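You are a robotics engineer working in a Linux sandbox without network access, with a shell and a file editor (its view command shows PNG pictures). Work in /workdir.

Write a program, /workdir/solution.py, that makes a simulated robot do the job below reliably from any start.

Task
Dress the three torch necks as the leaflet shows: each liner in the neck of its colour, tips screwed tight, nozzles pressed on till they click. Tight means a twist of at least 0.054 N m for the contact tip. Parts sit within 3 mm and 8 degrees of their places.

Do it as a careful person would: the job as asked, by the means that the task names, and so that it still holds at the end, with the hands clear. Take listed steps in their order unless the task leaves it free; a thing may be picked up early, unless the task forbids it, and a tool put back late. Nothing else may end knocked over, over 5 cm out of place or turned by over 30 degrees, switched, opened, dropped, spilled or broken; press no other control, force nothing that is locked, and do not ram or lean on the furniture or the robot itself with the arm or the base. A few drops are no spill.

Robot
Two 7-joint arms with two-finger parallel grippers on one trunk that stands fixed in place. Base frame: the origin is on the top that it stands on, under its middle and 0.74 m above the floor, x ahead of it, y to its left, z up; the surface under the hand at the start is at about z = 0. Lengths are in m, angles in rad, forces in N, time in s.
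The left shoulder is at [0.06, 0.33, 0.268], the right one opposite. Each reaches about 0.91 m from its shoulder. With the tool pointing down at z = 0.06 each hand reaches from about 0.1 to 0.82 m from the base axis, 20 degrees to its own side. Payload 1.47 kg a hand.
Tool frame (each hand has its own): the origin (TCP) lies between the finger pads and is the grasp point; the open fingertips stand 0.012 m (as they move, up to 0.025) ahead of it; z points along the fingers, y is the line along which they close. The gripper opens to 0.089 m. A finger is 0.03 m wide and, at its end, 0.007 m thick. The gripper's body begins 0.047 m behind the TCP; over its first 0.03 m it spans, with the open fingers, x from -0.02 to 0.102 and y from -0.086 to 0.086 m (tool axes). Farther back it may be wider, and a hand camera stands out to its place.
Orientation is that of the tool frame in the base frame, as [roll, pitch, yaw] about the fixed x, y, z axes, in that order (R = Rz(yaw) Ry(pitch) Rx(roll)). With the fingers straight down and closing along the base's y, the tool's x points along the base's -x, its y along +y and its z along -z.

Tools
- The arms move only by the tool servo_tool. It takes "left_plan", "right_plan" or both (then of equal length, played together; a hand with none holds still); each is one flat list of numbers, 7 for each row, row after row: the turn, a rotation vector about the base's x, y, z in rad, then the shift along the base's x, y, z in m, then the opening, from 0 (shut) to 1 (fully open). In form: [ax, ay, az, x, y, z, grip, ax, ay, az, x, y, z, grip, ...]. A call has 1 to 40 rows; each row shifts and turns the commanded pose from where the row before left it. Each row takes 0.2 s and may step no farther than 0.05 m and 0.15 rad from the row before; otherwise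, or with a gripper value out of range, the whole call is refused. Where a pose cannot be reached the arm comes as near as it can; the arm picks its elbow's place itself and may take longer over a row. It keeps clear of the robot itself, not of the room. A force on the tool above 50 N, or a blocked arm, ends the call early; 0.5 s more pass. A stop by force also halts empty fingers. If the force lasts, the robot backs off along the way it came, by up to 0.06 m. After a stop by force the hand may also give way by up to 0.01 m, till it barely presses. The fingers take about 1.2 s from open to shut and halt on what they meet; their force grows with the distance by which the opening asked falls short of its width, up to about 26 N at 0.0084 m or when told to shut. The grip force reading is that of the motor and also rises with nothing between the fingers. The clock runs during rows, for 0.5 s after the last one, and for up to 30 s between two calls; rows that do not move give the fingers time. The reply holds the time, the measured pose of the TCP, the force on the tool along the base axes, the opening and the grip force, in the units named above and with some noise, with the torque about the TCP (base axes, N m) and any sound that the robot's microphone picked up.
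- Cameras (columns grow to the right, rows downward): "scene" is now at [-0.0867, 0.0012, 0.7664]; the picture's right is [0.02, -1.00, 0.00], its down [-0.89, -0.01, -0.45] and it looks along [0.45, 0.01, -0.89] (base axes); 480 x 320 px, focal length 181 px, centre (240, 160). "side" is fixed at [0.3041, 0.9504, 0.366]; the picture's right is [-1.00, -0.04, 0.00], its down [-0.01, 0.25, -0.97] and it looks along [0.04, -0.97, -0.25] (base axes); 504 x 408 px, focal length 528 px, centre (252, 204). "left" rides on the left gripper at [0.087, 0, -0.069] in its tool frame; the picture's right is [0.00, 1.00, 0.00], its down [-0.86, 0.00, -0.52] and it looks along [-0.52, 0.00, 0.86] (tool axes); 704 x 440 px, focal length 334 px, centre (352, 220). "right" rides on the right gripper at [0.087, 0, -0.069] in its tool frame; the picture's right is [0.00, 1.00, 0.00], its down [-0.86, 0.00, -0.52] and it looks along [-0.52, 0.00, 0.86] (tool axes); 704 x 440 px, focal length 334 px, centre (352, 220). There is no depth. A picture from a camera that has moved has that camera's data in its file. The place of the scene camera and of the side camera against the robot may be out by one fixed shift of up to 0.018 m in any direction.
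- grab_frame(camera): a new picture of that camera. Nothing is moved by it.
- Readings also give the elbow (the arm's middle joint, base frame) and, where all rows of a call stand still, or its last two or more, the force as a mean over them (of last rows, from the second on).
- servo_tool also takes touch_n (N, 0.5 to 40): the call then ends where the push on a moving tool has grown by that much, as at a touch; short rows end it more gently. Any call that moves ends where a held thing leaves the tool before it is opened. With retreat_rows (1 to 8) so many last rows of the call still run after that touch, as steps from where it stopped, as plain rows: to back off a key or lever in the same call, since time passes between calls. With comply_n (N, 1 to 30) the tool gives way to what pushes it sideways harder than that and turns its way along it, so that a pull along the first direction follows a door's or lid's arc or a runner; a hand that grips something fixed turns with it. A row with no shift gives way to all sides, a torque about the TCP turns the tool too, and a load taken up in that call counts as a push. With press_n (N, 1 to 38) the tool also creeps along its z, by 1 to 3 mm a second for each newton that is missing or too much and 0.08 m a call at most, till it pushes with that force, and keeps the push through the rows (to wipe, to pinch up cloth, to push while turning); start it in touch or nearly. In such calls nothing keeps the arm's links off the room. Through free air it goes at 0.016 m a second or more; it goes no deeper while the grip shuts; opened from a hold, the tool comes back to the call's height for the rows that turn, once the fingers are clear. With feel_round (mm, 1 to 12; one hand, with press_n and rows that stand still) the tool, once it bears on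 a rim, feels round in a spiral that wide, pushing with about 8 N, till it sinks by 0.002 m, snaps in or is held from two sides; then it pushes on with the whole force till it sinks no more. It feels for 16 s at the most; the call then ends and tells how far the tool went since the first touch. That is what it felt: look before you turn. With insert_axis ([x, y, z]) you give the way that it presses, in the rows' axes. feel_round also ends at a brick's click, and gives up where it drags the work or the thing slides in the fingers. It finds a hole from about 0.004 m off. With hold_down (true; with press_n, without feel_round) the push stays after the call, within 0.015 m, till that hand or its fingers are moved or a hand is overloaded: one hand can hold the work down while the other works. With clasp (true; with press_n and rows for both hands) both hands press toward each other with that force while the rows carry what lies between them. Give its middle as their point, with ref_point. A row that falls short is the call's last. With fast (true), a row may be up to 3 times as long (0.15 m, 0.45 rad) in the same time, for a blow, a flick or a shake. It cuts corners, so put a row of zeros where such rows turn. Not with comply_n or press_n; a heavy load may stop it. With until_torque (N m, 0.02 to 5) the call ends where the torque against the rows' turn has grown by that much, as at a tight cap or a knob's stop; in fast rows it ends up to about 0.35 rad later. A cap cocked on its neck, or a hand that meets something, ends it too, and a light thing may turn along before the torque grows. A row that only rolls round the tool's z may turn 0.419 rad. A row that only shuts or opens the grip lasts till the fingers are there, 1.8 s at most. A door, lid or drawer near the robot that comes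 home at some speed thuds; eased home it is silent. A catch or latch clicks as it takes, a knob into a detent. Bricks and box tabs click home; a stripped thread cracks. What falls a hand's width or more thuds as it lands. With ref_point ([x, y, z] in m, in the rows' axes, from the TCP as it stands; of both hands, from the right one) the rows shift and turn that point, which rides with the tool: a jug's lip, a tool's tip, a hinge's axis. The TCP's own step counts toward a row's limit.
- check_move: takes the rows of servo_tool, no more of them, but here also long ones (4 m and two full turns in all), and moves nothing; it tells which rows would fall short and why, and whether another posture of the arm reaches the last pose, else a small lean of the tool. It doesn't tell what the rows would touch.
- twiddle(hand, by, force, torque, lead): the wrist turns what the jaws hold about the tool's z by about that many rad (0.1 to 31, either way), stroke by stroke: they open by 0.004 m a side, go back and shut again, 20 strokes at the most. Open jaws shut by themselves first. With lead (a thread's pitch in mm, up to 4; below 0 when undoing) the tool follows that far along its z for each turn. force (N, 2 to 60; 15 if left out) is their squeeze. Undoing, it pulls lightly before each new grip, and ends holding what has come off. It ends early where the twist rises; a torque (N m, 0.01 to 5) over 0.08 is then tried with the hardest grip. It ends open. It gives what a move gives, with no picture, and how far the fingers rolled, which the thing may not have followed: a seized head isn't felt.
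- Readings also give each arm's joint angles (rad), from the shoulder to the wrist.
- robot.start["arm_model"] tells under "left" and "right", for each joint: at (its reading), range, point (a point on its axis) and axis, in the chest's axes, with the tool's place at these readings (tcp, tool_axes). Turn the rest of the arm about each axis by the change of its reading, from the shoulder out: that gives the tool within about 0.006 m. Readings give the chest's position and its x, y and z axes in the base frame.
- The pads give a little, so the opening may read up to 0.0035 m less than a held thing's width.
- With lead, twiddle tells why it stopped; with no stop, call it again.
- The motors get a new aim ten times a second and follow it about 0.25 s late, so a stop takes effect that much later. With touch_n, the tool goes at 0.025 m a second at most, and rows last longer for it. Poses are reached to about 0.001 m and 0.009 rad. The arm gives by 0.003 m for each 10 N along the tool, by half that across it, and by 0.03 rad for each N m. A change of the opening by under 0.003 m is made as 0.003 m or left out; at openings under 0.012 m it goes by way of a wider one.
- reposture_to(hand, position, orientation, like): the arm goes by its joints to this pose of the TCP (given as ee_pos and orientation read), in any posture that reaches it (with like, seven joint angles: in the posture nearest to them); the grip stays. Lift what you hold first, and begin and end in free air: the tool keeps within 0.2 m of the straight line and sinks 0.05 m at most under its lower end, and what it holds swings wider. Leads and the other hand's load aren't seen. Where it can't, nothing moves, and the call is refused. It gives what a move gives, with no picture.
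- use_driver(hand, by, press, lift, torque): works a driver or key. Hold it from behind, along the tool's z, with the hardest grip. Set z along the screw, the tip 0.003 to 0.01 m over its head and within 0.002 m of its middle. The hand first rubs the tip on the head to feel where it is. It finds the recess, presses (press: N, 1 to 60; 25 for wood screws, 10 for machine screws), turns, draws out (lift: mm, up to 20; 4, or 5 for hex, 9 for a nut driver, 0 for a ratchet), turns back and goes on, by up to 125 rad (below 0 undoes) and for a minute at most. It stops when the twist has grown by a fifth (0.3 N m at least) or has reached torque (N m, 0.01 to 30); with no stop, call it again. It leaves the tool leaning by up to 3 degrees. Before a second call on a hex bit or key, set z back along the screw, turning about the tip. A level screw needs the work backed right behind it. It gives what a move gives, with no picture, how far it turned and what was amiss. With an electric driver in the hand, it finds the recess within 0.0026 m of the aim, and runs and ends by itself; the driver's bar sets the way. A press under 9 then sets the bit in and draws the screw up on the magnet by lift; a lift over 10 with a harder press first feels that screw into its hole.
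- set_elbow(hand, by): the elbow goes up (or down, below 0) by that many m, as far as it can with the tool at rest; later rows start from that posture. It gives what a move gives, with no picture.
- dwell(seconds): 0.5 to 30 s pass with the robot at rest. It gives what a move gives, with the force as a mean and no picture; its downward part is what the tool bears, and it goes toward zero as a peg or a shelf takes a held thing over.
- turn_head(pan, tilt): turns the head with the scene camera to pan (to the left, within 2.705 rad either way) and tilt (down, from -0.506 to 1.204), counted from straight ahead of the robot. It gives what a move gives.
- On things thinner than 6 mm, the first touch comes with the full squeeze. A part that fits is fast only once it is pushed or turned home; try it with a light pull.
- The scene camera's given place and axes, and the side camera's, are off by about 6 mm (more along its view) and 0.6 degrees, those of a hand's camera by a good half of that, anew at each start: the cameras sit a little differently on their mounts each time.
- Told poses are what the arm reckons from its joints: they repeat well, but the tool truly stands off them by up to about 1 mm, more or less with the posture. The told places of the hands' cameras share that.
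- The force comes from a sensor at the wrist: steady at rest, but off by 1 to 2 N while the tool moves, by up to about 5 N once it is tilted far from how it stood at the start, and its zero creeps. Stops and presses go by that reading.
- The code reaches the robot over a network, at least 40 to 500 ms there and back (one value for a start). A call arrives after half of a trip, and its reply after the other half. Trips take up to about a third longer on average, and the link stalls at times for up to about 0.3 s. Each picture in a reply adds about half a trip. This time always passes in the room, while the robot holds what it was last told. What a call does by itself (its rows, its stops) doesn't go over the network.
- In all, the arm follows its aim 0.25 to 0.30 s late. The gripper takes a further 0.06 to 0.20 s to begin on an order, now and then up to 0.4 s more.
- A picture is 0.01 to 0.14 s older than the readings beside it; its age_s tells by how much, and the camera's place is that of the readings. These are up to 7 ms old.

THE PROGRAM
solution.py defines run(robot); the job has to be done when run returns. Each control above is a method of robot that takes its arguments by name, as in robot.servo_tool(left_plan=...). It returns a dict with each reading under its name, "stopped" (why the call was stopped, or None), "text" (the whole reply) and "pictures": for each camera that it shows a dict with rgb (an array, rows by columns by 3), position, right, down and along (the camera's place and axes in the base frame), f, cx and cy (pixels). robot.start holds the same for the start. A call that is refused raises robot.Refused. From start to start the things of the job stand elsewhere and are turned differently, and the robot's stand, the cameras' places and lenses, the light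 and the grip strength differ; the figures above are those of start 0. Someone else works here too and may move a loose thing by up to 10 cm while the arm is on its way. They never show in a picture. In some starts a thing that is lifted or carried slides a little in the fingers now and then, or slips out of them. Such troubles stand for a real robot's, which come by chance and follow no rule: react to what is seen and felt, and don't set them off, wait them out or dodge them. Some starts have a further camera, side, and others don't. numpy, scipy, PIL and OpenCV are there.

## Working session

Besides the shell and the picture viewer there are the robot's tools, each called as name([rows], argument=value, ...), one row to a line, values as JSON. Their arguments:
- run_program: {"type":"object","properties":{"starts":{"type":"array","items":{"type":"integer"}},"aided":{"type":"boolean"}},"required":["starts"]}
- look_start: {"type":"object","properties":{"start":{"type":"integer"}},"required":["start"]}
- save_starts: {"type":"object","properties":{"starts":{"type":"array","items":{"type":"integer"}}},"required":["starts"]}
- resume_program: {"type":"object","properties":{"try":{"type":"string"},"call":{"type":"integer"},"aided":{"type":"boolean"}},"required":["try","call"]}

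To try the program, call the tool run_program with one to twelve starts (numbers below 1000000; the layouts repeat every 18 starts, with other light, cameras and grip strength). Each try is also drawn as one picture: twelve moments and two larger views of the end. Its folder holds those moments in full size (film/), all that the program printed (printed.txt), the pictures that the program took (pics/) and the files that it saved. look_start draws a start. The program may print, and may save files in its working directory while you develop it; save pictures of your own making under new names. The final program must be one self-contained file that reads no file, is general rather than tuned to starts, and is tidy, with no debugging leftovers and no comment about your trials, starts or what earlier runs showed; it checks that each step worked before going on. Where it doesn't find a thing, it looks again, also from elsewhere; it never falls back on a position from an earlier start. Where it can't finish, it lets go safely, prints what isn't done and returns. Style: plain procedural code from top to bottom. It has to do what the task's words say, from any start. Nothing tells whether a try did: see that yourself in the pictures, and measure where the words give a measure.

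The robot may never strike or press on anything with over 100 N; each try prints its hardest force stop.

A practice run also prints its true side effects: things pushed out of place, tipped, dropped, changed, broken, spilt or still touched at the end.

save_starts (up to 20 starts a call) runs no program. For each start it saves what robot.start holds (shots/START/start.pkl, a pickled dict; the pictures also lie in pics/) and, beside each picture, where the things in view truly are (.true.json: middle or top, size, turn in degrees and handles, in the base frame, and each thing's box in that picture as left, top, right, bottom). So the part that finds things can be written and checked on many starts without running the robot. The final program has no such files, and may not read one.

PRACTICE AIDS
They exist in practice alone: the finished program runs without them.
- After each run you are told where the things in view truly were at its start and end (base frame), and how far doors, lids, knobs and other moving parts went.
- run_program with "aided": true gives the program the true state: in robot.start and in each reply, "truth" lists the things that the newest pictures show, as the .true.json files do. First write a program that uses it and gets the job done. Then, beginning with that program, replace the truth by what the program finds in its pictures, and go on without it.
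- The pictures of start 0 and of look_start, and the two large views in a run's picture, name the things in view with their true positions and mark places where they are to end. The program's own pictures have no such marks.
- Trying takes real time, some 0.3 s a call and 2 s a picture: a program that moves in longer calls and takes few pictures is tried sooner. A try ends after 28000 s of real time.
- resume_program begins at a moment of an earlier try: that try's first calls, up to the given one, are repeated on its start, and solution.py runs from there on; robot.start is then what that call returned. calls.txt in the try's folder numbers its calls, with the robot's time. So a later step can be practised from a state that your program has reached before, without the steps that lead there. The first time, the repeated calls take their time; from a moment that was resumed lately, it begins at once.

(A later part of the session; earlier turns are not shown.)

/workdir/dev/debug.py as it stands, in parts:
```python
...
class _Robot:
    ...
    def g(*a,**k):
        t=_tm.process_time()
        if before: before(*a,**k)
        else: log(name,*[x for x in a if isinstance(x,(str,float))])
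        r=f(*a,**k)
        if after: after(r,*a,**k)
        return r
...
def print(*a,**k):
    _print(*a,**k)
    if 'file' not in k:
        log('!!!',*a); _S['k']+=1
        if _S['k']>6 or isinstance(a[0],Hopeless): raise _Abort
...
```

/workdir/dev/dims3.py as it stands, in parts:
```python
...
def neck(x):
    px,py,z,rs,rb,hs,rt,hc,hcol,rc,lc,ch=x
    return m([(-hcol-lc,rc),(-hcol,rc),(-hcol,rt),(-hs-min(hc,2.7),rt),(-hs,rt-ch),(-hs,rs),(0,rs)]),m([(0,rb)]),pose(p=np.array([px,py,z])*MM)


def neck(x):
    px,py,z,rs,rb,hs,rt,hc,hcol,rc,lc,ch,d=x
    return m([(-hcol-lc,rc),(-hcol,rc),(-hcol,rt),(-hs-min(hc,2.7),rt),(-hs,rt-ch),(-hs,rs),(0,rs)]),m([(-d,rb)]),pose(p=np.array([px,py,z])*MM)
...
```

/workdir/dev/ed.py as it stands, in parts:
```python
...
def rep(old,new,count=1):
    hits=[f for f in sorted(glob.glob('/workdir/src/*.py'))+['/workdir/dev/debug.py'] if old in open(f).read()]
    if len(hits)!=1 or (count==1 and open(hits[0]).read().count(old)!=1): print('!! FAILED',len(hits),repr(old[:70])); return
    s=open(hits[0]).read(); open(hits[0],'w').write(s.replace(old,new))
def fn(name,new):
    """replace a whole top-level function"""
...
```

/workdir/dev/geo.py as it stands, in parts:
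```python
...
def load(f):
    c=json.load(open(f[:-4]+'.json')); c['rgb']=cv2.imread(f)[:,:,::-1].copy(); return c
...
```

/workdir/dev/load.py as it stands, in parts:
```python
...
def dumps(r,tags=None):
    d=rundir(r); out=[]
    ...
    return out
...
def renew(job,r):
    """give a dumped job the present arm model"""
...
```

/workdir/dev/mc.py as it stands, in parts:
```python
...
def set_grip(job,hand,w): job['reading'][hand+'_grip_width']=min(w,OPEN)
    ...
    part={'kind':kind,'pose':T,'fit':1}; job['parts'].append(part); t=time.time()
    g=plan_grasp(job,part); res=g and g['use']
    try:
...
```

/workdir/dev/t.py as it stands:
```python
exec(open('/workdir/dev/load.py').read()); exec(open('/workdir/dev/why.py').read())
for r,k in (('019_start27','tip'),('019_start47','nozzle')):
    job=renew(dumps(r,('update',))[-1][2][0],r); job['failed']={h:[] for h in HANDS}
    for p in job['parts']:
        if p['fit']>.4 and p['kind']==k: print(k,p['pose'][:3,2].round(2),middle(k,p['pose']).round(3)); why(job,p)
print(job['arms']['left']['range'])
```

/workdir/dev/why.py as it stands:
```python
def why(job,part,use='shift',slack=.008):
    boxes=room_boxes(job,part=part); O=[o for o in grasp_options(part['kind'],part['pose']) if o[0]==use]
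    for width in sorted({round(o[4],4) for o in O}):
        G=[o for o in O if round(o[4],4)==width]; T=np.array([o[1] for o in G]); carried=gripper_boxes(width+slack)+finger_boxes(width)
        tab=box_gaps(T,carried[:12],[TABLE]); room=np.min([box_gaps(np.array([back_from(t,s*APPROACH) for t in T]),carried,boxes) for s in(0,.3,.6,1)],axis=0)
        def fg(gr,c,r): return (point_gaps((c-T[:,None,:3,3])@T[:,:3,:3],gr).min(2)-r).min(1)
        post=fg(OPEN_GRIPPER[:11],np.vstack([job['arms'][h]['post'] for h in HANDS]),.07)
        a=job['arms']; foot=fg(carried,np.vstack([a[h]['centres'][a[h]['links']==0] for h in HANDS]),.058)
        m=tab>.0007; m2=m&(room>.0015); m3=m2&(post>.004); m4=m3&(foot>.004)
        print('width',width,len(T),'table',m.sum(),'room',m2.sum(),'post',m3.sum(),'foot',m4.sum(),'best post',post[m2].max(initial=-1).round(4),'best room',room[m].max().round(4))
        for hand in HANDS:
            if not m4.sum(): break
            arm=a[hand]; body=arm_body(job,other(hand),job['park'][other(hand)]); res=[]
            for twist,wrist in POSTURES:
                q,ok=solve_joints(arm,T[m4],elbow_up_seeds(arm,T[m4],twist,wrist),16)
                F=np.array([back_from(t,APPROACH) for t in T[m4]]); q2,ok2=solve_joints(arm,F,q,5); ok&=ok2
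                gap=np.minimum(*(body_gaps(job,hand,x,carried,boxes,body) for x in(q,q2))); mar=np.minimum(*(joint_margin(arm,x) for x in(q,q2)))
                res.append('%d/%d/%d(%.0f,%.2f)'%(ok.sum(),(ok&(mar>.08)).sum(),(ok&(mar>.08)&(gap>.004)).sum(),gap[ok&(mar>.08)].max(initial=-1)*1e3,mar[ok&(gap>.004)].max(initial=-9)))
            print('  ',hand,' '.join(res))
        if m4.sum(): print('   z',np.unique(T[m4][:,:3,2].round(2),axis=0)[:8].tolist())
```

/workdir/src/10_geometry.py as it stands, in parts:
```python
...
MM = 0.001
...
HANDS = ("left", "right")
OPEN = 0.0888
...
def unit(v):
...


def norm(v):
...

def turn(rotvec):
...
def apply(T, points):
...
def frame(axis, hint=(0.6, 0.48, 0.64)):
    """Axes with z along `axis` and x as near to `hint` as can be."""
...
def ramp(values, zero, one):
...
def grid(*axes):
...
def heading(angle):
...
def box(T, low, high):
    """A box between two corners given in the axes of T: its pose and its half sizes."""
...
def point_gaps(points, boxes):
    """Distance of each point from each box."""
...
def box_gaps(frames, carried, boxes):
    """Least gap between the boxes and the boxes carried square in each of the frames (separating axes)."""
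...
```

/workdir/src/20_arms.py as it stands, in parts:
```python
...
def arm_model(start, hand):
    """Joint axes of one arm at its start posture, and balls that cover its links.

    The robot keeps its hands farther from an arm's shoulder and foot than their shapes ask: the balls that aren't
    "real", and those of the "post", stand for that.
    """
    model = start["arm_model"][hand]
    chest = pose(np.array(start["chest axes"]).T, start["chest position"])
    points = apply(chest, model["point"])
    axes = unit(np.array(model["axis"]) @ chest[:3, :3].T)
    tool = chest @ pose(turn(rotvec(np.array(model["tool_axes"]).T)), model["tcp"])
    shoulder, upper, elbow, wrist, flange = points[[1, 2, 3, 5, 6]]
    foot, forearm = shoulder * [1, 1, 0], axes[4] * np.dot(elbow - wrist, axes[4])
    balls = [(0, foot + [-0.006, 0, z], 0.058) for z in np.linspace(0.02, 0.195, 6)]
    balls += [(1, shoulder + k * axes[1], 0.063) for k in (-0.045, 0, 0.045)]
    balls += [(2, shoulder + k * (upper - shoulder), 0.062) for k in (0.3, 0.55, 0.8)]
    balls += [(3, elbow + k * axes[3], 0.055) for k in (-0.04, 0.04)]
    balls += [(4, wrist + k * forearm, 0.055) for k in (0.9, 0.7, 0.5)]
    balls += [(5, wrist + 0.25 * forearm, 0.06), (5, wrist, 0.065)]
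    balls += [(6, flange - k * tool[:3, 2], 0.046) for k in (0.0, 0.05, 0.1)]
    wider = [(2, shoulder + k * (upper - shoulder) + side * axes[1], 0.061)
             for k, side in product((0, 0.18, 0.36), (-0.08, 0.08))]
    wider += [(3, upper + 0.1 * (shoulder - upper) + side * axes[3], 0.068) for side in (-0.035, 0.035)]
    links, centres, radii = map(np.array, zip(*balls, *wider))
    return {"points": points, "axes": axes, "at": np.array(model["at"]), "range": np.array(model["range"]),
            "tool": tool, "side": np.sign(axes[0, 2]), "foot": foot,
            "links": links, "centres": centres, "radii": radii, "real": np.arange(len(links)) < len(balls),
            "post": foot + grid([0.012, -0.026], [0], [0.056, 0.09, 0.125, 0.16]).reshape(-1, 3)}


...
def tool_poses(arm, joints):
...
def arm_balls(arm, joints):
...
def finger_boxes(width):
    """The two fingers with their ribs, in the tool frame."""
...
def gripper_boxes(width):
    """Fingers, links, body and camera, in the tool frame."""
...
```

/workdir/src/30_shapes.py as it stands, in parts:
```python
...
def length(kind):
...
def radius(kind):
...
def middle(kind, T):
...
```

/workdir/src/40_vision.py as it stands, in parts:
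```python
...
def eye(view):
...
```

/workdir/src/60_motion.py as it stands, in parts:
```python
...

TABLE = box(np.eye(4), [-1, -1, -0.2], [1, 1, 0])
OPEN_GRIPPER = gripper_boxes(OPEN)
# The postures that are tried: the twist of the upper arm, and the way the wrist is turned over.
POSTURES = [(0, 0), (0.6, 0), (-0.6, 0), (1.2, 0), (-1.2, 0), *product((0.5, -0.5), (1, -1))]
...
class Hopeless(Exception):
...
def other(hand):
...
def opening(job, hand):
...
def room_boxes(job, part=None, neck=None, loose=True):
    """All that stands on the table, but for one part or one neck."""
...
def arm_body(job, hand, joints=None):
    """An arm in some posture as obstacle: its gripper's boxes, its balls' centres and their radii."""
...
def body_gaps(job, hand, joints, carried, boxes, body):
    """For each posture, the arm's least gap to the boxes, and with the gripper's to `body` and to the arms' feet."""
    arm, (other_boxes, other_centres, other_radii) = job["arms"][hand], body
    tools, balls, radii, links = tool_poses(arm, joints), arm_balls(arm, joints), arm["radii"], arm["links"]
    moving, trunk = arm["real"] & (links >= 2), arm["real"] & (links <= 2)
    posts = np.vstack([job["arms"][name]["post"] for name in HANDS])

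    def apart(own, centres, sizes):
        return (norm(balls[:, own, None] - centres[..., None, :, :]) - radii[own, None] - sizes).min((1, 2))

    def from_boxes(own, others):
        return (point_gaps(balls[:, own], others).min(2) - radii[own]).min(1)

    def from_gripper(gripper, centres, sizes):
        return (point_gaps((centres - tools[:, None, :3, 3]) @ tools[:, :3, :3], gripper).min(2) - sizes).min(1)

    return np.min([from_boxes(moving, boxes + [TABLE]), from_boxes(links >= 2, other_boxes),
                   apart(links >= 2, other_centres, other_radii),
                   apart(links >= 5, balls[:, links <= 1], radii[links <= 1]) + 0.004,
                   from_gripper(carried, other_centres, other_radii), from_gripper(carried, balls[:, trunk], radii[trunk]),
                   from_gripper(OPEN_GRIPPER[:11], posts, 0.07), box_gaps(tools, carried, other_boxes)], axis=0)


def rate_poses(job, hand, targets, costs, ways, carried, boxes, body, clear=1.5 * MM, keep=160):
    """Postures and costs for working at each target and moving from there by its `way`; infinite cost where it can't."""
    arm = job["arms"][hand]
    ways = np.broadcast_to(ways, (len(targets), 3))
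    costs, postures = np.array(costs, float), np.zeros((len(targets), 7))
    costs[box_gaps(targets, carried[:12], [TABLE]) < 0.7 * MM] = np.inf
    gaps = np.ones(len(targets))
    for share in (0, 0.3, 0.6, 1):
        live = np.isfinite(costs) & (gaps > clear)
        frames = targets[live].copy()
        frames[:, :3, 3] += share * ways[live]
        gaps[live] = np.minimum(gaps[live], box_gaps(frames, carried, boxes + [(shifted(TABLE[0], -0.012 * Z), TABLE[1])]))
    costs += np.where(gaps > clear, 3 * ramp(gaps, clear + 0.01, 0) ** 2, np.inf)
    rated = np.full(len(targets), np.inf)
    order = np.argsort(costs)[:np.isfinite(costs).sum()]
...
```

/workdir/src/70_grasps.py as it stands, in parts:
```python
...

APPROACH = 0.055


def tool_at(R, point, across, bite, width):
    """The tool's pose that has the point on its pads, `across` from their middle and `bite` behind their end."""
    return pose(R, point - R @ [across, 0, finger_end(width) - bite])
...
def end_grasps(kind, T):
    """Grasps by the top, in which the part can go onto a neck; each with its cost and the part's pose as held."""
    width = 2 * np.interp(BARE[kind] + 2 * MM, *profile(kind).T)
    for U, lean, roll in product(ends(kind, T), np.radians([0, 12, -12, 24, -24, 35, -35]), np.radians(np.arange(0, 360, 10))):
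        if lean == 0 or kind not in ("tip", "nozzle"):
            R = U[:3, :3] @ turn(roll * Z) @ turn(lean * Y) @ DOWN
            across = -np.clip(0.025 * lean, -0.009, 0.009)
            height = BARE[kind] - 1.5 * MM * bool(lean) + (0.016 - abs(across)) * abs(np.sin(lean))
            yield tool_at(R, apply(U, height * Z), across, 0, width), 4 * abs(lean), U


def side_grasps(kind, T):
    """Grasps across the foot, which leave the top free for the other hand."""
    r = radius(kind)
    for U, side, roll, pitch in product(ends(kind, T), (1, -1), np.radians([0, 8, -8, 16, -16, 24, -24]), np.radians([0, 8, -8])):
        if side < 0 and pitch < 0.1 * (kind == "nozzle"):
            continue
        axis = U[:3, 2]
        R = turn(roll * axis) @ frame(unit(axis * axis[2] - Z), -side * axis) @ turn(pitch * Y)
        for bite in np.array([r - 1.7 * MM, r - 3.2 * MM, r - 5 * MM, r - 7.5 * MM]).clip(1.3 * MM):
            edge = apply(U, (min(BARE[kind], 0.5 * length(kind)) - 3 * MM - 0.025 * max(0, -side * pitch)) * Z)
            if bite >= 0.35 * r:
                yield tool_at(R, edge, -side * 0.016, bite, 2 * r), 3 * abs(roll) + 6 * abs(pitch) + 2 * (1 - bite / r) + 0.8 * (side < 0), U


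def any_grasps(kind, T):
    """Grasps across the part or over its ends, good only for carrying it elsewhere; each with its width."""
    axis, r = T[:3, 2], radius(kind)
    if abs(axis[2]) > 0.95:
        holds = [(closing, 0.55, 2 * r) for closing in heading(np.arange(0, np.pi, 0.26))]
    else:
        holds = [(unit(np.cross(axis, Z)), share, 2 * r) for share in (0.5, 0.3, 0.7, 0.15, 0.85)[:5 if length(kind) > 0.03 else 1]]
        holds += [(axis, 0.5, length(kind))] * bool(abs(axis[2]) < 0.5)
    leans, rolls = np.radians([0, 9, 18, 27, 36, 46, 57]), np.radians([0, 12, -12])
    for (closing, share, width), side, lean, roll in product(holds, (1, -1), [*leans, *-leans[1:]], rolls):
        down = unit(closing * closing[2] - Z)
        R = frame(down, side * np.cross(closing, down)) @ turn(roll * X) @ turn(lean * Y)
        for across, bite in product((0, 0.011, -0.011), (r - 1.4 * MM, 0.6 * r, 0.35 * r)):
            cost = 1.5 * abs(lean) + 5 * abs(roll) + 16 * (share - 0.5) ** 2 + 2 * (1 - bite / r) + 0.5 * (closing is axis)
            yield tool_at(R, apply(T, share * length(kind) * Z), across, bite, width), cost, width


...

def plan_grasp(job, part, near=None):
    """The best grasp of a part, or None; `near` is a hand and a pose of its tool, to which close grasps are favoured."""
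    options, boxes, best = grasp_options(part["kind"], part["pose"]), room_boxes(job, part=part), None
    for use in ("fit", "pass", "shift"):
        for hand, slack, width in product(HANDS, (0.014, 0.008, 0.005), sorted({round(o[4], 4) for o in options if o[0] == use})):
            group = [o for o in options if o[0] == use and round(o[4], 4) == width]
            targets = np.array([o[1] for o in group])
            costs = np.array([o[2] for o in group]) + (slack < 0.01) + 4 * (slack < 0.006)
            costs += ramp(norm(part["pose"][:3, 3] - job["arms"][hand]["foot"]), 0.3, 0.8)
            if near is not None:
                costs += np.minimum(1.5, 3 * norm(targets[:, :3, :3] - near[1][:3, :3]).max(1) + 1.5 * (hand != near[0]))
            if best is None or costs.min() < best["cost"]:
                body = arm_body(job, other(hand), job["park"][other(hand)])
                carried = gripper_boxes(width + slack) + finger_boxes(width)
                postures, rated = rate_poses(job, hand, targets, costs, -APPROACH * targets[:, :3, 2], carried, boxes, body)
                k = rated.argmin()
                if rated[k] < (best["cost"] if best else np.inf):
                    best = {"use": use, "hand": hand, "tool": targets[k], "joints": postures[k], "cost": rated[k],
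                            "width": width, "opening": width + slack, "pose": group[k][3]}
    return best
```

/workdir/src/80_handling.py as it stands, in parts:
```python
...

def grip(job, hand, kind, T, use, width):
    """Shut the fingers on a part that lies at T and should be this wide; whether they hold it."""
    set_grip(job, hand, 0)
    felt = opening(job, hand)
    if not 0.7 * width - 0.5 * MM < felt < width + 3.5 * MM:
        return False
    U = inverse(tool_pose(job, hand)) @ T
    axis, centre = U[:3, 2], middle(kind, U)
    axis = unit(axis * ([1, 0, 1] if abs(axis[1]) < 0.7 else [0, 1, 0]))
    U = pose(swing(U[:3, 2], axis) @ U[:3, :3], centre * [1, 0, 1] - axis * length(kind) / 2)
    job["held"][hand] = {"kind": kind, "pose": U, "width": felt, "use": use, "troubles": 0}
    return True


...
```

```bash
cd /workdir; cat dev/ed.py; cat > /tmp/e.py <<'E'
exec(open('/workdir/dev/ed.py').read())
rep('''            "post": foot + grid([0.012, -0.026], [0], [0.056, 0.09, 0.125, 0.16]).reshape(-1, 3)}''','''            "post": foot + np.array([[17, 0, 51], [-27, 0, 56], [10, 0, 147]]) * MM, "girth": np.array([72, 74, 62]) * MM}''')
rep('''OPEN_GRIPPER = gripper_boxes(OPEN)
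''','''# The hand as the robot reckons it near an arm's post, whatever the opening: fingers, links, camera and back.
GUARDED_HAND = [box(np.eye(4), np.array(a) * MM, np.array(b) * MM) for a, b in (
    ([-12.5, 46, -46], [12.5, 49.5, 8.5]), ([-12.5, -46, -46], [12.5, -49.5, 8.5]), ([-14, -82, -46], [14, 82, -150]),
    ([68, -15, -73], [103, 15, -105]), ([-58, -25, -85], [0, 25, -150]))]
''')
rep('''    posts = np.vstack([job["arms"][name]["post"] for name in HANDS])
''','''    posts, girths = (np.concatenate([job["arms"][name][key] for name in HANDS]) for key in ("post", "girth"))
''')
rep('''from_gripper(OPEN_GRIPPER[:11], posts, 0.07), box''','''from_gripper(GUARDED_HAND, posts, girths) + 0.001, box''')
E
python3 /tmp/e.py; grep -n OPEN_GRIPPER src/*.py; sed -i "s/post=fg(OPEN_GRIPPER\[:11\],np.vstack(\[job\['arms'\]\[h\]\['post'\] for h in HANDS\]),.07)/post=.001+fg(GUARDED_HAND,np.vstack([job['arms'][h]['post'] for h in HANDS]),np.tile(job['arms']['left']['girth'],2))/" dev/why.py; OMP_NUM_THREADS=1 python3 dev/t.py
```

```text
import glob,sys
def rep(old,new,count=1):
    hits=[f for f in sorted(glob.glob('/workdir/src/*.py'))+['/workdir/dev/debug.py'] if old in open(f).read()]
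    if len(hits)!=1 or (count==1 and open(hits[0]).read().count(old)!=1): print('!! FAILED',len(hits),repr(old[:70])); return
    s=open(hits[0]).read(); open(hits[0],'w').write(s.replace(old,new))
def fn(name,new):
    """replace a whole top-level function"""
    for f in sorted(glob.glob('/workdir/src/*.py')):
        s=open(f).read(); k=s.find('\ndef '+name+'(')
        if k>=0:
            e=s.find('\n\n\n',k+1); e=len(s)-1 if e<0 else e
            open(f,'w').write(s[:k+1]+new.strip('\n')+s[e:] if new.strip() else s[:k-2]+s[e:]); return
    print('!! NO FUNCTION',name)
src/75_looking.py:72:    return (targets, *rate_poses(job, hand, targets, costs, np.zeros(3), OPEN_GRIPPER, boxes, body, clear=0.012))
tip [0.45 0.89 0.  ] [0.125 0.267 0.007]
width 0.0132 3510 table 270 room 270 post 0 foot 0 best post -0.017 best room 0.0117
width 0.0372 702 table 78 room 52 post 0 foot 0 best post 0.0011 best room 0.0169
nozzle [-0.92  0.4   0.  ] [ 0.023 -0.246  0.013]
width 0.0256 3510 table 900 room 379 post 0 foot 0 best post -0.0025 best room 0.024
width 0.054 702 table 134 room 45 post 0 foot 0 best post 0.0006 best room 0.0068
[[-3.05433  3.05433]
 [-2.02458  2.05949]
 [-3.05433  3.05433]
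 [-0.05236  3.15905]
 [-3.05433  3.05433]
 [-1.65806  3.10669]
 [-3.05433  3.05433]]
```

```bash
cd /workdir; cat src/75_looking.py
```

```text
# ---------------------------------------------------------------- looking

# The first look round with the left hand: point looked at, the camera's bearing, rise and distance, and the opening.
SURVEY = [((0.42, 0.30), 0.0, 1.4, 0.46, OPEN), ((0.36, 0.08), 1.2, 1.25, 0.48, 0.045),
          ((0.12, 0.12), 0.0, 1.1, 0.5, 0.03), ((0.25, 0.42), -0.7, 1.2, 0.48, OPEN)]


def snap(job, hand):
    """A picture from a hand's camera, with the shapes of the robot that may hide things in it."""
    view = make_view(job["robot"].grab_frame(camera=hand)["pictures"][hand], CAMERA, opening(job, hand))
    view["hand"] = hand
    view["boxes"] = (placed(view["tool"], gripper_boxes(view["width"])[:7])
                     + placed(tool_pose(job, other(hand)), gripper_boxes(opening(job, other(hand)))))
    view["balls"] = [(centre, size + 8 * MM) for name, arm in job["arms"].items()
                     for centre, size, link, real
                     in zip(arm_balls(arm, joints_of(job, name))[0], arm["radii"], arm["links"], arm["real"])
                     if real and (link < 5 or name != hand)]
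    return view


def prepare(job, view, boxes):
    """Give a view its camera's true place and tint, and the boxes that hide things in it."""
    view["camera"], view["tint"] = view["tool"] @ job["mounts"][view["hand"]], job["tints"].get(view["hand"])
    view["depth"] = depth_picture(view, view["boxes"] + boxes, view["balls"])
    return view


def look(job, hand, neck=None):
    return prepare(job, snap(job, hand), room_boxes(job, neck=neck, loose=False))


def looking_pose(point, bearing, rise, distance):
    """The tool's pose in which its camera looks at the point from this side, this steeply and from this far."""
    along = -np.cos(rise) * heading(bearing) - np.sin(rise) * Z
    return pose(frame(along, np.cross(heading(bearing), Z)), point - distance * along) @ inverse(CAMERA)


def hidden_share(eyes, probes, boxes, balls):
    """For each eye, the share of the probe points that it can't see."""
    directions, distances = unit(probes - eyes[:, None]), norm(probes - eyes[:, None])
    nearest = np.min([box_hits(eyes[:, None], directions, T, half) for T, half in boxes], axis=0)
    hidden = nearest < distances - 1 * MM
    for centre, size in balls:
        along = ((centre - eyes)[:, None] * directions).sum(-1)
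        hidden |= (along > 0) & (along < distances) & (norm(centre - eyes)[:, None] ** 2 - along ** 2 < size ** 2)
    return hidden.mean(1)


def go_to_best(job, hand, targets, postures, costs):
    """Take the arm to the cheapest target that it has a free way to; the target's index."""
    for _ in range(4):
        k = costs.argmin()
        route = np.isfinite(costs[k]) and free_way(job, hand, postures[k])
        if route:
            follow_route(job, hand, route, targets[k])
            return k
        costs = np.where(norm(postures - postures[k]) < 0.5, np.inf, costs)
    raise Trouble(f"the {hand} arm finds no place to work from")


def rate_looks(job, hand, probes, rises, distances, liking, body, neck=None, sweep=()):
    """Poses from which a camera sees the probes, with postures and costs; `liking` rates the lines of sight."""
    point, boxes = probes.mean(0), room_boxes(job) + list(sweep)
    rows = list(product(np.arange(0, 2 * np.pi, np.pi / 12), rises, distances))
    targets = np.array([looking_pose(point, *row) for row in rows])
    eyes = (targets @ CAMERA)[:, :3, 3]
    screens = room_boxes(job, neck=neck, loose=False) + body[0]
    costs = (8 * hidden_share(eyes, probes, screens, zip(*body[1:])) + liking(unit(eyes - point))
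             + [0.4 * rises.index(rise) + 0.6 * distances.index(distance) for _, rise, distance in rows])
    return (targets, *rate_poses(job, hand, targets, costs, np.zeros(3), OPEN_GRIPPER, boxes, body, clear=0.012))


def look_at(job, point, distances=(0.22, 0.28, 0.35), shun=(), neck=None):
    """A view of the place from whichever hand has the best one, and not along the shunned lines of sight."""
    probes = point + np.vstack([0.02 * heading(np.arange(6.0)), np.zeros(3)])
    plans = {}
    for hand in HANDS:
        body = arm_body(job, other(hand), job["park"][other(hand)])
        plans[hand] = rate_looks(job, hand, probes, (1.0, 1.25, 0.75), distances, lambda sights: sum(
            (4 * ramp(sights @ sight, 0.7, 1) for sight in shun), 0 * sights[:, 0]), body, neck)
    hand = min(HANDS, key=lambda hand: plans[hand][2].min())
    park(job, other(hand))
    go_to_best(job, hand, *plans[hand])
    set_grip(job, hand, OPEN)
    return look(job, hand, neck)


def survey(job):
    """Calibrate the hand cameras, and find the necks, the things around them and the parts."""
    views = []
    for shift in ((0, 0), (-0.05, 0.06), (0.03, -0.08)):
        for hand in HANDS:
            arm, side = job["arms"][hand], np.sign(job["arms"][hand]["foot"][1])
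            park(job, other(hand))
            for spot, bearing, rise, distance, width in SURVEY:
                target = looking_pose(np.append(np.add(spot, shift) * [1, side], 0), side * bearing, rise, distance)[None]
                joints, reached = solve_joints(arm, target, elbow_up_seeds(arm, target, 0))
                route = reached[0] and joint_margin(arm, joints[0]) > 0.02 and free_way(job, hand, joints[0])
                if route:
                    follow_route(job, hand, route, target[0])
                    set_grip(job, hand, width)
                    views.append(snap(job, hand))
            own = [dict(view, camera=view["tool"] @ CAMERA) for view in views if view["hand"] == hand]
            job["mounts"][hand] = camera_mount(own)[0]
            job["tints"][hand] = table_tint([prepare(job, view, job["stand"]) for view in own])
        ready = [prepare(job, dict(view), job["stand"]) for view in views]
        necks, block, leaflet = find_necks(ready), find_block(ready), find_leaflet(ready)
        if necks and block and leaflet:
            break
    if not necks:
        raise Trouble("the necks aren't to be seen")
    centre = np.mean(list(necks.values()), axis=0)
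    leaflet = leaflet or box(pose(p=centre), [0.13, -0.4, 0], [0.5, 0.4, 0.3])
    job["necks"], job["block"] = necks, block
    fixture = fixture_boxes(ready, necks)
    job["ledges"] = [fixture[:2]] + [[block]] * bool(block)
    job["furniture"] = fixture + bound_boxes(centre) + [leaflet] + [block] * bool(block)
    for view in ready:
        update_parts(job, prepare(job, view, room_boxes(job, loose=False)))


# ---------------------------------------------------------------- keeping track of the loose parts

def evidence(fit):
    return 0.55 * float(ramp(fit, 0.2, 0.8))


def update_parts(job, view):
    """Let a view confirm, move, add or strike off parts; a part's "fit" is how far it is believed in."""
    found = detect_parts(view, job["block"], [(part["kind"], part["pose"]) for part in job["parts"]])
    found = [(fit, kind, T) for fit, kind, T in found
             if unit(eye(view) - middle(kind, T))[2] > np.interp(norm(eye(view) - T[:3, 3]), [0.2, 0.26], [0.25, 0.5])]
    for part in job["parts"]:
        kind, centre = part["kind"], middle(part["kind"], part["pose"])
        away, part["seen"] = norm(centre - eye(view)), 0.0
        same = [entry for entry in found if entry[1] == kind and norm(middle(kind, entry[2]) - centre) < 0.008 + 0.2 * length(kind)]
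        if same:
            fit, _, T = same[0]
            found = [entry for entry in found if entry is not same[0]]
            part["fit"], part["seen"] = 1 - (1 - part["fit"]) * (1 - evidence(fit)), fit
            detail = fit * unit(eye(view) - centre)[2] / away
            if detail > 0.8 * part["detail"] or (away < 0.22 and fit > 0.6):
                part["pose"], part["detail"] = T, detail
        elif away < 0.6 and eye(view)[2] > 0.55 * away:
            probes = apply(part["pose"], grid([-1, 1], [-1, 1], [0.5, 1]).reshape(-1, 3) * [radius(kind), radius(kind), length(kind)])
            if in_sight(view, probes).mean() > 0.8:
                if part["fit"] >= SURE:
                    note_loss(job, kind, centre)
                part["fit"] *= 0.2 if away < 0.35 else 0.6
    job["parts"] = [part for part in job["parts"] if part["fit"] > 0.07]
    for fit, kind, T in found:
        job["parts"].append({"kind": kind, "pose": T, "fit": evidence(fit), "seen": fit, "detail": 0.7 * fit / norm(T[:3, 3] - eye(view))})
    for part in sorted(job["parts"], key=lambda part: part["seen"]):
        if any(entry["seen"] > max(0.5, part["seen"]) and overlap(part["kind"], part["pose"], entry["kind"], entry["pose"]) for entry in job["parts"]):
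            forget(job, part)


def forget(job, part):
    job["parts"] = [entry for entry in job["parts"] if entry is not part]


def examine(job, part):
    """Look at a doubtful part from two sides, and either learn how it lies or strike it off."""
    kind, centre = part["kind"], middle(part["kind"], part["pose"])
    views = [look_at(job, centre)]
    views.append(look_at(job, centre, shun=[unit(eye(views[0]) - centre)]))
    for view in views:
        update_parts(job, view)
    T, fit = free_fit(views, kind, part["pose"])
    resting = np.mean([follow(view, kind, part["pose"])[0] for view in views])
    rivals = [entry for entry in job["parts"] if entry is not part and overlap(kind, T, entry["kind"], entry["pose"])]
    forget(job, part)
    if fit > max([0.35] + [entry["seen"] for entry in rivals if entry["kind"] != kind]):
        for entry in rivals:
            forget(job, entry)
        lies_flat = resting > fit - 0.05 and norm(as_row(kind, T)[:3] - middle(kind, part["pose"])) < 3 * MM
        job["parts"].append(dict(part, pose=part["pose"] if lies_flat else T, fit=0.9, detail=fit / 0.22, examined=True))


def believed(job, kind):
    return [part for part in job["parts"] if part["kind"] == kind and part["fit"] > SURE]


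def note_loss(job, kind, place):
    job["lost"].insert(0, (kind, place * [1, 1, 0]))
    job["tours"].pop(kind, None)


def search_tour(job, kind):
    """Places to look at, nearest to where such parts were lost first; each with its number of views and its ledges."""
    centre = job["necks"]["red"]
    lost = np.array([place for name, place in job["lost"] if name == kind][:3] or [centre])
    table = centre + grid(np.arange(-0.32, 0.3, 0.15), np.arange(-0.54, 0.55, 0.155), [0.01]).reshape(-1, 3)
    stops = [(0.2 * bool(k) - 0.1, place, 3, []) for k, place in enumerate(lost)] + [(0, spot, 1, []) for spot in table]
    stops += [(0.1, ledges[-1][0][:3, 3], 3, ledges) for ledges in job["ledges"]]
    return [stop[1:] for stop in sorted(stops, key=lambda stop: stop[0] + norm(lost - stop[1]).min())]


def scan(job, kind, spot, count, ledges):
    """Look at a place from several sides, till a part of this kind shows."""
    views = []
    while len(views) < count and not believed(job, kind):
        shun = [unit(eye(view) - spot) for view in views] or [unit(job["random"].normal(size=3) + Z)]
        views.append(look_at(job, spot, (0.3, 0.36, 0.24), shun))
        update_parts(job, views[-1])
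    if ledges and len(views) == count:
        fit, T = sift(views, kind, ledges)
        if fit > 0.3:
            job["parts"].append({"kind": kind, "pose": T, "fit": 0.4, "seen": fit, "detail": fit / 0.3})


def search(job, kind):
    """Go on with the tour of the table till a part of this kind is found, and examine what may be one."""
    if kind not in job["tours"]:
        job["tours"][kind] = search_tour(job, kind) * 2
    tour, spot, least = job["tours"][kind], np.zeros(3), 0.25
    while tour and not believed(job, kind):
        doubtful = [part for part in job["parts"] if part["kind"] == kind and part["fit"] > least
                    and part.get("due", 0) <= job["scans"]]
        try:
            if doubtful:
                part = max(doubtful, key=lambda part: part["fit"] - 0.5 * norm(part["pose"][:3, 3] - spot))
                part["due"], least = job["scans"] + 4, 0.25
                examine(job, part)
            else:
                spot, least, job["scans"] = tour[0][0], 0, job["scans"] + 1
                scan(job, kind, *tour.pop(0))
        except Trouble:
            make_safe(job)
```

```bash
cd /workdir; cat dev/mc.py; cat > /tmp/e.py <<'E'
exec(open('/workdir/dev/ed.py').read())
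rep('''TABLE = box(np.eye(4), [-1, -1, -0.2], [1, 1, 0])
''','''TABLE = box(np.eye(4), [-1, -1, -0.2], [1, 1, 0])
OPEN_GRIPPER = gripper_boxes(OPEN)
''')
fn('body_gaps','''
def ball_gaps(tools, carried, centres, radii):
    """For each pose of the tool, the least gap between the boxes that it carries and the balls."""
    return (point_gaps((centres - tools[:, None, :3, 3]) @ tools[:, :3, :3], carried).min(2) - radii).min(1)


def post_gaps(job, tools):
    return np.minimum(*(ball_gaps(tools, GUARDED_HAND, arm["post"], arm["girth"]) for arm in job["arms"].values()))


def body_gaps(job, hand, joints, carried, boxes, body):
    """For each posture, the arm's least gap to the boxes, and with the gripper's to `body` and to the arms' posts."""
    arm, (other_boxes, other_centres, other_radii) = job["arms"][hand], body
    tools, balls, radii, links = tool_poses(arm, joints), arm_balls(arm, joints), arm["radii"], arm["links"]
    moving, trunk = arm["real"] & (links >= 2), arm["real"] & (links <= 2)

    def apart(own, centres, sizes):
        return (norm(balls[:, own, None] - centres[..., None, :, :]) - radii[own, None] - sizes).min((1, 2))

    def from_boxes(own, others):
        return (point_gaps(balls[:, own], others).min(2) - radii[own]).min(1)

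    return np.min([from_boxes(moving, boxes + [TABLE]), from_boxes(links >= 2, other_boxes),
                   apart(links >= 2, other_centres, other_radii),
                   apart(links >= 5, balls[:, links <= 1], radii[links <= 1]) + 4 * MM,
                   ball_gaps(tools, carried, other_centres, other_radii),
                   ball_gaps(tools, carried, balls[:, trunk], radii[trunk]),
                   post_gaps(job, tools) + 1 * MM, box_gaps(tools, carried, other_boxes)], axis=0)
''')
rep('''    costs[box_gaps(targets, carried[:12], [TABLE]) < 0.7 * MM] = np.inf
''','''    costs[(box_gaps(targets, carried[:12], [TABLE]) < 0.7 * MM) | (post_gaps(job, targets) < 3 * MM)] = np.inf
''')
fn('any_grasps','''
def any_grasps(kind, T, skew):
    """Grasps across the part or over its ends, good only for carrying it elsewhere; `skew` turns them off square."""
    axis, r, tipped = T[:3, 2], radius(kind), kind in ("ring", "diffuser") and abs(T[2, 2]) < 0.7
    if abs(axis[2]) > 0.95:
        holds = [(closing, 0.55, 2 * r) for closing in heading(np.arange(0, np.pi, 0.26))]
    else:
        shares = (0.5, 0.3, 0.7, 0.15, 0.85, 0.06, 0.94) if length(kind) > 0.03 else (0.5,)
        holds = [(unit(np.cross(axis, Z)), share, 2 * r) for share in shares]
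        holds += [(axis, 0.5, length(kind))] * bool(abs(axis[2]) < 0.5)
    leans, rolls = np.radians([0, 9, 18, 27, 36, 46, 57]), np.radians([0, 12, -12])
    for (closing, share, width), side, lean, roll in product(holds, (1, -1), [*leans, *-leans[1:]], rolls):
        down = unit(closing * closing[2] - Z)
        R = turn(skew * Z) @ frame(down, side * np.cross(closing, down)) @ turn(roll * X) @ turn(lean * Y)
        rights_it = abs(R[:, 2] @ axis) > 0.55 and abs(R[:, 1] @ axis) < 0.3
        cost = 1.5 * abs(lean) + 5 * abs(roll) + 16 * (share - 0.5) ** 2 + 0.5 * (closing is axis) + 3 * (tipped and not rights_it)
        point = apply(T, share * length(kind) * Z)
        for across, bite in product((0, 0.011, -0.011), (r - 1.4 * MM, 0.6 * r, 0.35 * r)):
            yield tool_at(R, point, across, bite, width), cost + 2 * (1 - bite / r), T, width
''')
fn('grasp_options','''
def grasp_options(kind, T, use, skew):
    """The grasps for one use, as (tool pose, cost, the part's pose, its width between the pads)."""
    if use == "shift":
        return [option for option in any_grasps(kind, T, skew) if option[0][2, 2] < -0.5]
    if use == "pass" and (kind in ("ring", "diffuser") or abs(T[2, 2]) > 0.9):
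        return []
    return [option for option in (end_grasps if use == "fit" else side_grasps)(kind, T) if option[0][2, 2] < -0.6]
''')
fn('plan_grasp','''
def plan_grasp(job, part, near=None):
    """The best grasp of a part, or None; `near` is a hand and a pose of its tool, to which close grasps are favoured."""
    boxes, best = room_boxes(job, part=part), {"cost": np.inf}
    for use, skew, least in GRASP_ORDER:
        options = grasp_options(part["kind"], part["pose"], use, skew) if least < best["cost"] else []
        for hand, slack, width in product(HANDS, (0.014, 0.008, 0.005), sorted({option[3] for option in options})):
            targets, costs, poses, _ = map(np.array, zip(*(option for option in options if option[3] == width)))
            costs += least + (slack < 0.01) + 4 * (slack < 0.006)
            costs += ramp(norm(part["pose"][:3, 3] - job["arms"][hand]["foot"]), 0.3, 0.8)
            if near is not None:
                costs += np.minimum(1.5, 3 * norm(targets[:, :3, :3] - near[1][:3, :3]).max(1) + 1.5 * (hand != near[0]))
            if costs.min() < best["cost"]:
                span = min(OPEN, width + slack + 0.05 * abs(skew))
                body = arm_body(job, other(hand), job["park"][other(hand)])
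                carried = gripper_boxes(span) + finger_boxes(width)
                postures, rated = rate_poses(job, hand, targets, costs, -APPROACH * targets[:, :3, 2], carried, boxes, body)
                k = rated.argmin()
                if rated[k] < best["cost"]:
                    best = {"use": use, "hand": hand, "tool": targets[k], "joints": postures[k], "cost": rated[k],
                            "width": width, "opening": span, "pose": poses[k]}
    return best if np.isfinite(best["cost"]) else None
''')
rep('''APPROACH = 0.055
''','''APPROACH = 0.055
# What a grasp is good for, how far off square it is, and the least that it costs.
GRASP_ORDER = [("fit", 0, 0), ("pass", 0, 1), ("shift", 0, 5.5),
               ("shift", 0.25, 12), ("shift", -0.25, 12), ("shift", 0.5, 16), ("shift", -0.5, 16)]
''')
rep('''            yield tool_at(R, apply(U, height * Z), across, 0, width), 4 * abs(lean), U
''','''            yield tool_at(R, apply(U, height * Z), across, 0, width), 4 * abs(lean), U, width
''')
rep('''                yield tool_at(R, edge, -side * 0.016, bite, 2 * r), 3 * abs(roll) + 6 * abs(pitch) + 2 * (1 - bite / r) + 0.8 * (side < 0), U
''','''                cost = 3 * abs(roll) + 6 * abs(pitch) + 2 * (1 - bite / r) + 0.8 * (side < 0)
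                yield tool_at(R, edge, -side * 0.016, bite, 2 * r), cost, U, 2 * r
''')
rep('''    """Grasps by the top, in which the part can go onto a neck; each with its cost and the part's pose as held."""''','''    """Grasps by the top, in which the part can go onto a neck."""''')
E
python3 /tmp/e.py; cat > dev/t.py <<'E'
exec(open('/workdir/dev/load.py').read())
for r,k in (('019_start27','tip'),('019_start47','nozzle')):
    job=renew(dumps(r,('update',))[-1][2][0],r); job['failed']={h:[] for h in HANDS}
    for p in job['parts']:
        if p['fit']>.4 and p['kind']==k:
            t=time.time(); g=plan_grasp(job,p); print(k,p['pose'][:3,2].round(2),middle(k,p['pose']).round(3),round(time.time()-t,1))
            if g: print(g['use'],g['hand'],g['cost'],g['width'],g['opening'],g['joints'].round(2),post_gaps(job,g['tool'][None]),'\n',g['tool'].round(3))
E
OMP_NUM_THREADS=1 python3 dev/t.py
```

```text
exec(open('/workdir/dev/load.py').read())
order=['blue liner','red liner','yellow liner','ring','diffuser','tip','nozzle']
class Done(Exception): pass
def follow_route(job,hand,route,target=None): put(job,hand,route[-1])
def set_grip(job,hand,w): job['reading'][hand+'_grip_width']=min(w,OPEN)
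def move(job,hand,target,*a,**k): job['put']=target; raise Done
rng=np.random.default_rng(int(sys.argv[1])); R={}
for it in range(int(sys.argv[2])):
    L=rng.integers(18); kind=order[rng.choice(7,p=[.07,.07,.06,.2,.2,.2,.2])]
    job=fake_job(L,[k for k in order[:1]+order[3:] if order.index(k)<order.index(kind)]); N=job['necks']['red']
    job['parts']=[q for q in job['parts'] if order.index(q['kind'])>order.index(kind)]
    T0=pose(p=N); true=[box(T0,[-.023,-.135,0],[.059,.135,.006]),box(T0,[-.006,-.119,0],[.045,.119,.032]),box(T0,[.049,.175,0],[.081,.325,.022])]
    solid=true+job['stand']+job['furniture'][2:9]+job['furniture'][-1:]+[part_box(q['kind'],q['pose']) for q in job['parts']]
    zone=None
    while True:
        zone=rng.choice(['block','fixture','any','base','leaflet'],p=[.5,.3,.1,.05,.05] if 'liner' in kind else [.05,.35,.3,.15,.15]) if zone is None else zone
        p={'block':N+[.065,.25,0]+rng.normal(size=3)*[.035,.06,0],'fixture':N+[.02,0,0]+rng.normal(size=3)*[.06,.1,0],'base':np.array([.06,rng.choice([-.33,.33]),0])+rng.uniform(.06,.11)*heading(rng.uniform(-2.2,2.2)),'leaflet':apply(job['furniture'][-1][0],[-.157,rng.uniform(-.25,.25),.083])*[1,1,0]-rng.uniform(0,.04)*X,'any':N+rng.uniform(-1,1,3)*[.25,.45,0]}[zone]
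        up=kind in('ring','diffuser') and rng.random()<.6
        a=Z if up else heading(rng.uniform(0,6.3)); floor=max([0]+[b[0][2,3]+b[1][2] for b in true if point_gaps(p+.001*Z,[b])[0]<0])
        T=as_pose(kind,np.r_[p+(floor+(length(kind)/2 if up else radius(kind)))*Z,a])
        pts=apply(T,np.array([[radius(kind)*np.cos(t),radius(kind)*np.sin(t),h] for t in np.arange(0,6.2,.5) for h in np.linspace(0,length(kind),6)]))
        if point_gaps(pts,solid).min()>-.0003: break
    part={'kind':kind,'pose':T,'fit':1}; job['parts'].append(part); t=time.time()
    g=plan_grasp(job,part); res=g and g['use']
    try:
        if g:
            h=g['hand']; set_grip(job,h,g['opening']); res='hover'; travel(job,h,g['joints']); set_grip(job,h,g['width'])
            U=inverse(g['tool'])@g['pose']; ax=unit(U[:3,2]*([1,0,1] if abs(U[1,2])<.7 else [0,1,0])); U=pose(frame(ax),middle(kind,U)*[1,0,1]-ax*length(kind)/2)
            job['held'][h]={'kind':kind,'pose':U,'width':g['width'],'use':g['use']}; forget(job,part); res='carry '+g['use']
            if g['use']=='pass': plan_passing(job,h)
            if g['use']=='shift': put_down(job,h)
            res=g['use']
    except Done:
        rise=abs((job['put']@U)[2,2]); res='shift' if kind not in('ring','diffuser') or rise>.72 else 'shift-lying'
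    except Trouble as e: res='FAIL '+res
    R[(str(zone),res)]=R.get((str(zone),res),0)+1
    if res is None or 'FAIL' in res: print(L,kind,zone,res,'rel',((p-N)[:2]*1000).round(),'abs',(p[:2]*1000).round(),'floor',round(floor,3),'axis',a.round(1),'gap',round(point_gaps(pts,[b for b in solid if b[0][2,3]+b[1][2]>floor+.001]).min()*1000),flush=True)
print(sorted(R.items(),key=str))
tip [0.45 0.89 0.  ] [0.125 0.267 0.007] 3.5
shift right 17.649491059536455 0.037200000000000004 0.0637 [1.31 0.48 0.   1.94 0.75 0.64 1.44] [0.01037803] 
 [[ 0.673 -0.655 -0.343  0.132]
 [-0.584 -0.755  0.298  0.261]
 [-0.454  0.    -0.891  0.026]
 [ 0.     0.     0.     1.   ]]
nozzle [-0.92  0.4   0.  ] [ 0.023 -0.246  0.013] 3.4
shift left 15.641697549314795 0.0256 0.0396 [ 0.89  0.9   1.2   1.82 -1.24  1.28 -1.01] [0.00497468] 
 [[-0.871  0.402  0.283 -0.014]
 [ 0.382  0.916 -0.124 -0.229]
 [-0.309  0.    -0.951  0.029]
 [ 0.     0.     0.     1.   ]]
```

```bash
cd /workdir; cat > /tmp/e.py <<'E'
exec(open('/workdir/dev/ed.py').read())
rep('''def grip(job, hand, kind, T, use, width):
    """Shut the fingers on a part that lies at T and should be this wide; whether they hold it."""
    set_grip(job, hand, 0)
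    felt = opening(job, hand)
    if not 0.7 * width - 0.5 * MM < felt < width + 3.5 * MM:
        return False
''','''def grip(job, hand, kind, T, use, width):
    """Shut the fingers on a part that lies at T and should be this wide; whether they hold it."""
    least, most = (0.45 if use == "shift" else 0.7) * width - 0.5 * MM, max(width + 3.5 * MM, opening(job, hand) - 0.013)
    set_grip(job, hand, 0)
    felt = opening(job, hand)
    if not least < felt < most:
        return False
''')
E
python3 /tmp/e.py; sed -i 's/^    zone=None$/    zone=sys.argv[3] if len(sys.argv)>3 else None/' dev/mc.py; (OMP_NUM_THREADS=1 timeout 500 python3 dev/mc.py 1 40 base > /tmp/m1 2>&1 &  OMP_NUM_THREADS=1 timeout 500 python3 dev/mc.py 2 90 > /tmp/m2 2>&1; wait); cat /tmp/m1 /tmp/m2
```

```text
11 ring base None rel [-223.  519.] abs [ 67. 419.] floor 0 axis [0. 0. 1.] gap 14
13 diffuser base None rel [-227. -205.] abs [  63. -255.] floor 0 axis [-0.8  0.6  0. ] gap 0
3 diffuser base None rel [-324. -219.] abs [  16. -269.] floor 0 axis [0. 0. 1.] gap 2
2 blue liner base None rel [-218. -414.] abs [  22. -414.] floor 0 axis [-0.1  1.   0. ] gap 7
10 yellow liner base None rel [-241. -320.] abs [  99. -270.] floor 0 axis [ 0.7 -0.7  0. ] gap 2
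15 ring base None rel [-324. -116.] abs [  16. -266.] floor 0 axis [0. 0. 1.] gap 3
8 red liner base None rel [-200. -208.] abs [ 140. -258.] floor 0 axis [-1.   0.2  0. ] gap 1
[(('base', 'fit'), 6), (('base', 'pass'), 2), (('base', 'shift'), 23), (('base', 'shift-lying'), 2), (('base', None), 7)]
10 red liner base None rel [-231.  336.] abs [109. 386.] floor 0 axis [ 0.9 -0.4  0. ] gap 6
5 diffuser base None rel [-203.  365.] abs [137. 315.] floor 0 axis [-0.9 -0.4  0. ] gap 4
11 diffuser base None rel [-240.  515.] abs [ 50. 415.] floor 0 axis [-0.5  0.9  0. ] gap 11
6 yellow liner any None rel [37. 55.] abs [327. -45.] floor 0.032 axis [0.3 1.  0. ] gap 2
[(('any', 'fit'), 3), (('any', 'pass'), 6), (('any', 'shift'), 5), (('any', None), 1), (('base', 'fit'), 2), (('base', 'shift'), 9), (('base', None), 3), (('block', 'fit'), 3), (('block', 'pass'), 4), (('block', 'shift'), 9), (('fixture', 'fit'), 3), (('fixture', 'pass'), 19), (('fixture', 'shift'), 11), (('fixture', 'shift-lying'), 1), (('leaflet', 'fit'), 4), (('leaflet', 'pass'), 4), (('leaflet', 'shift'), 2), (('leaflet', 'shift-lying'), 1)]
```

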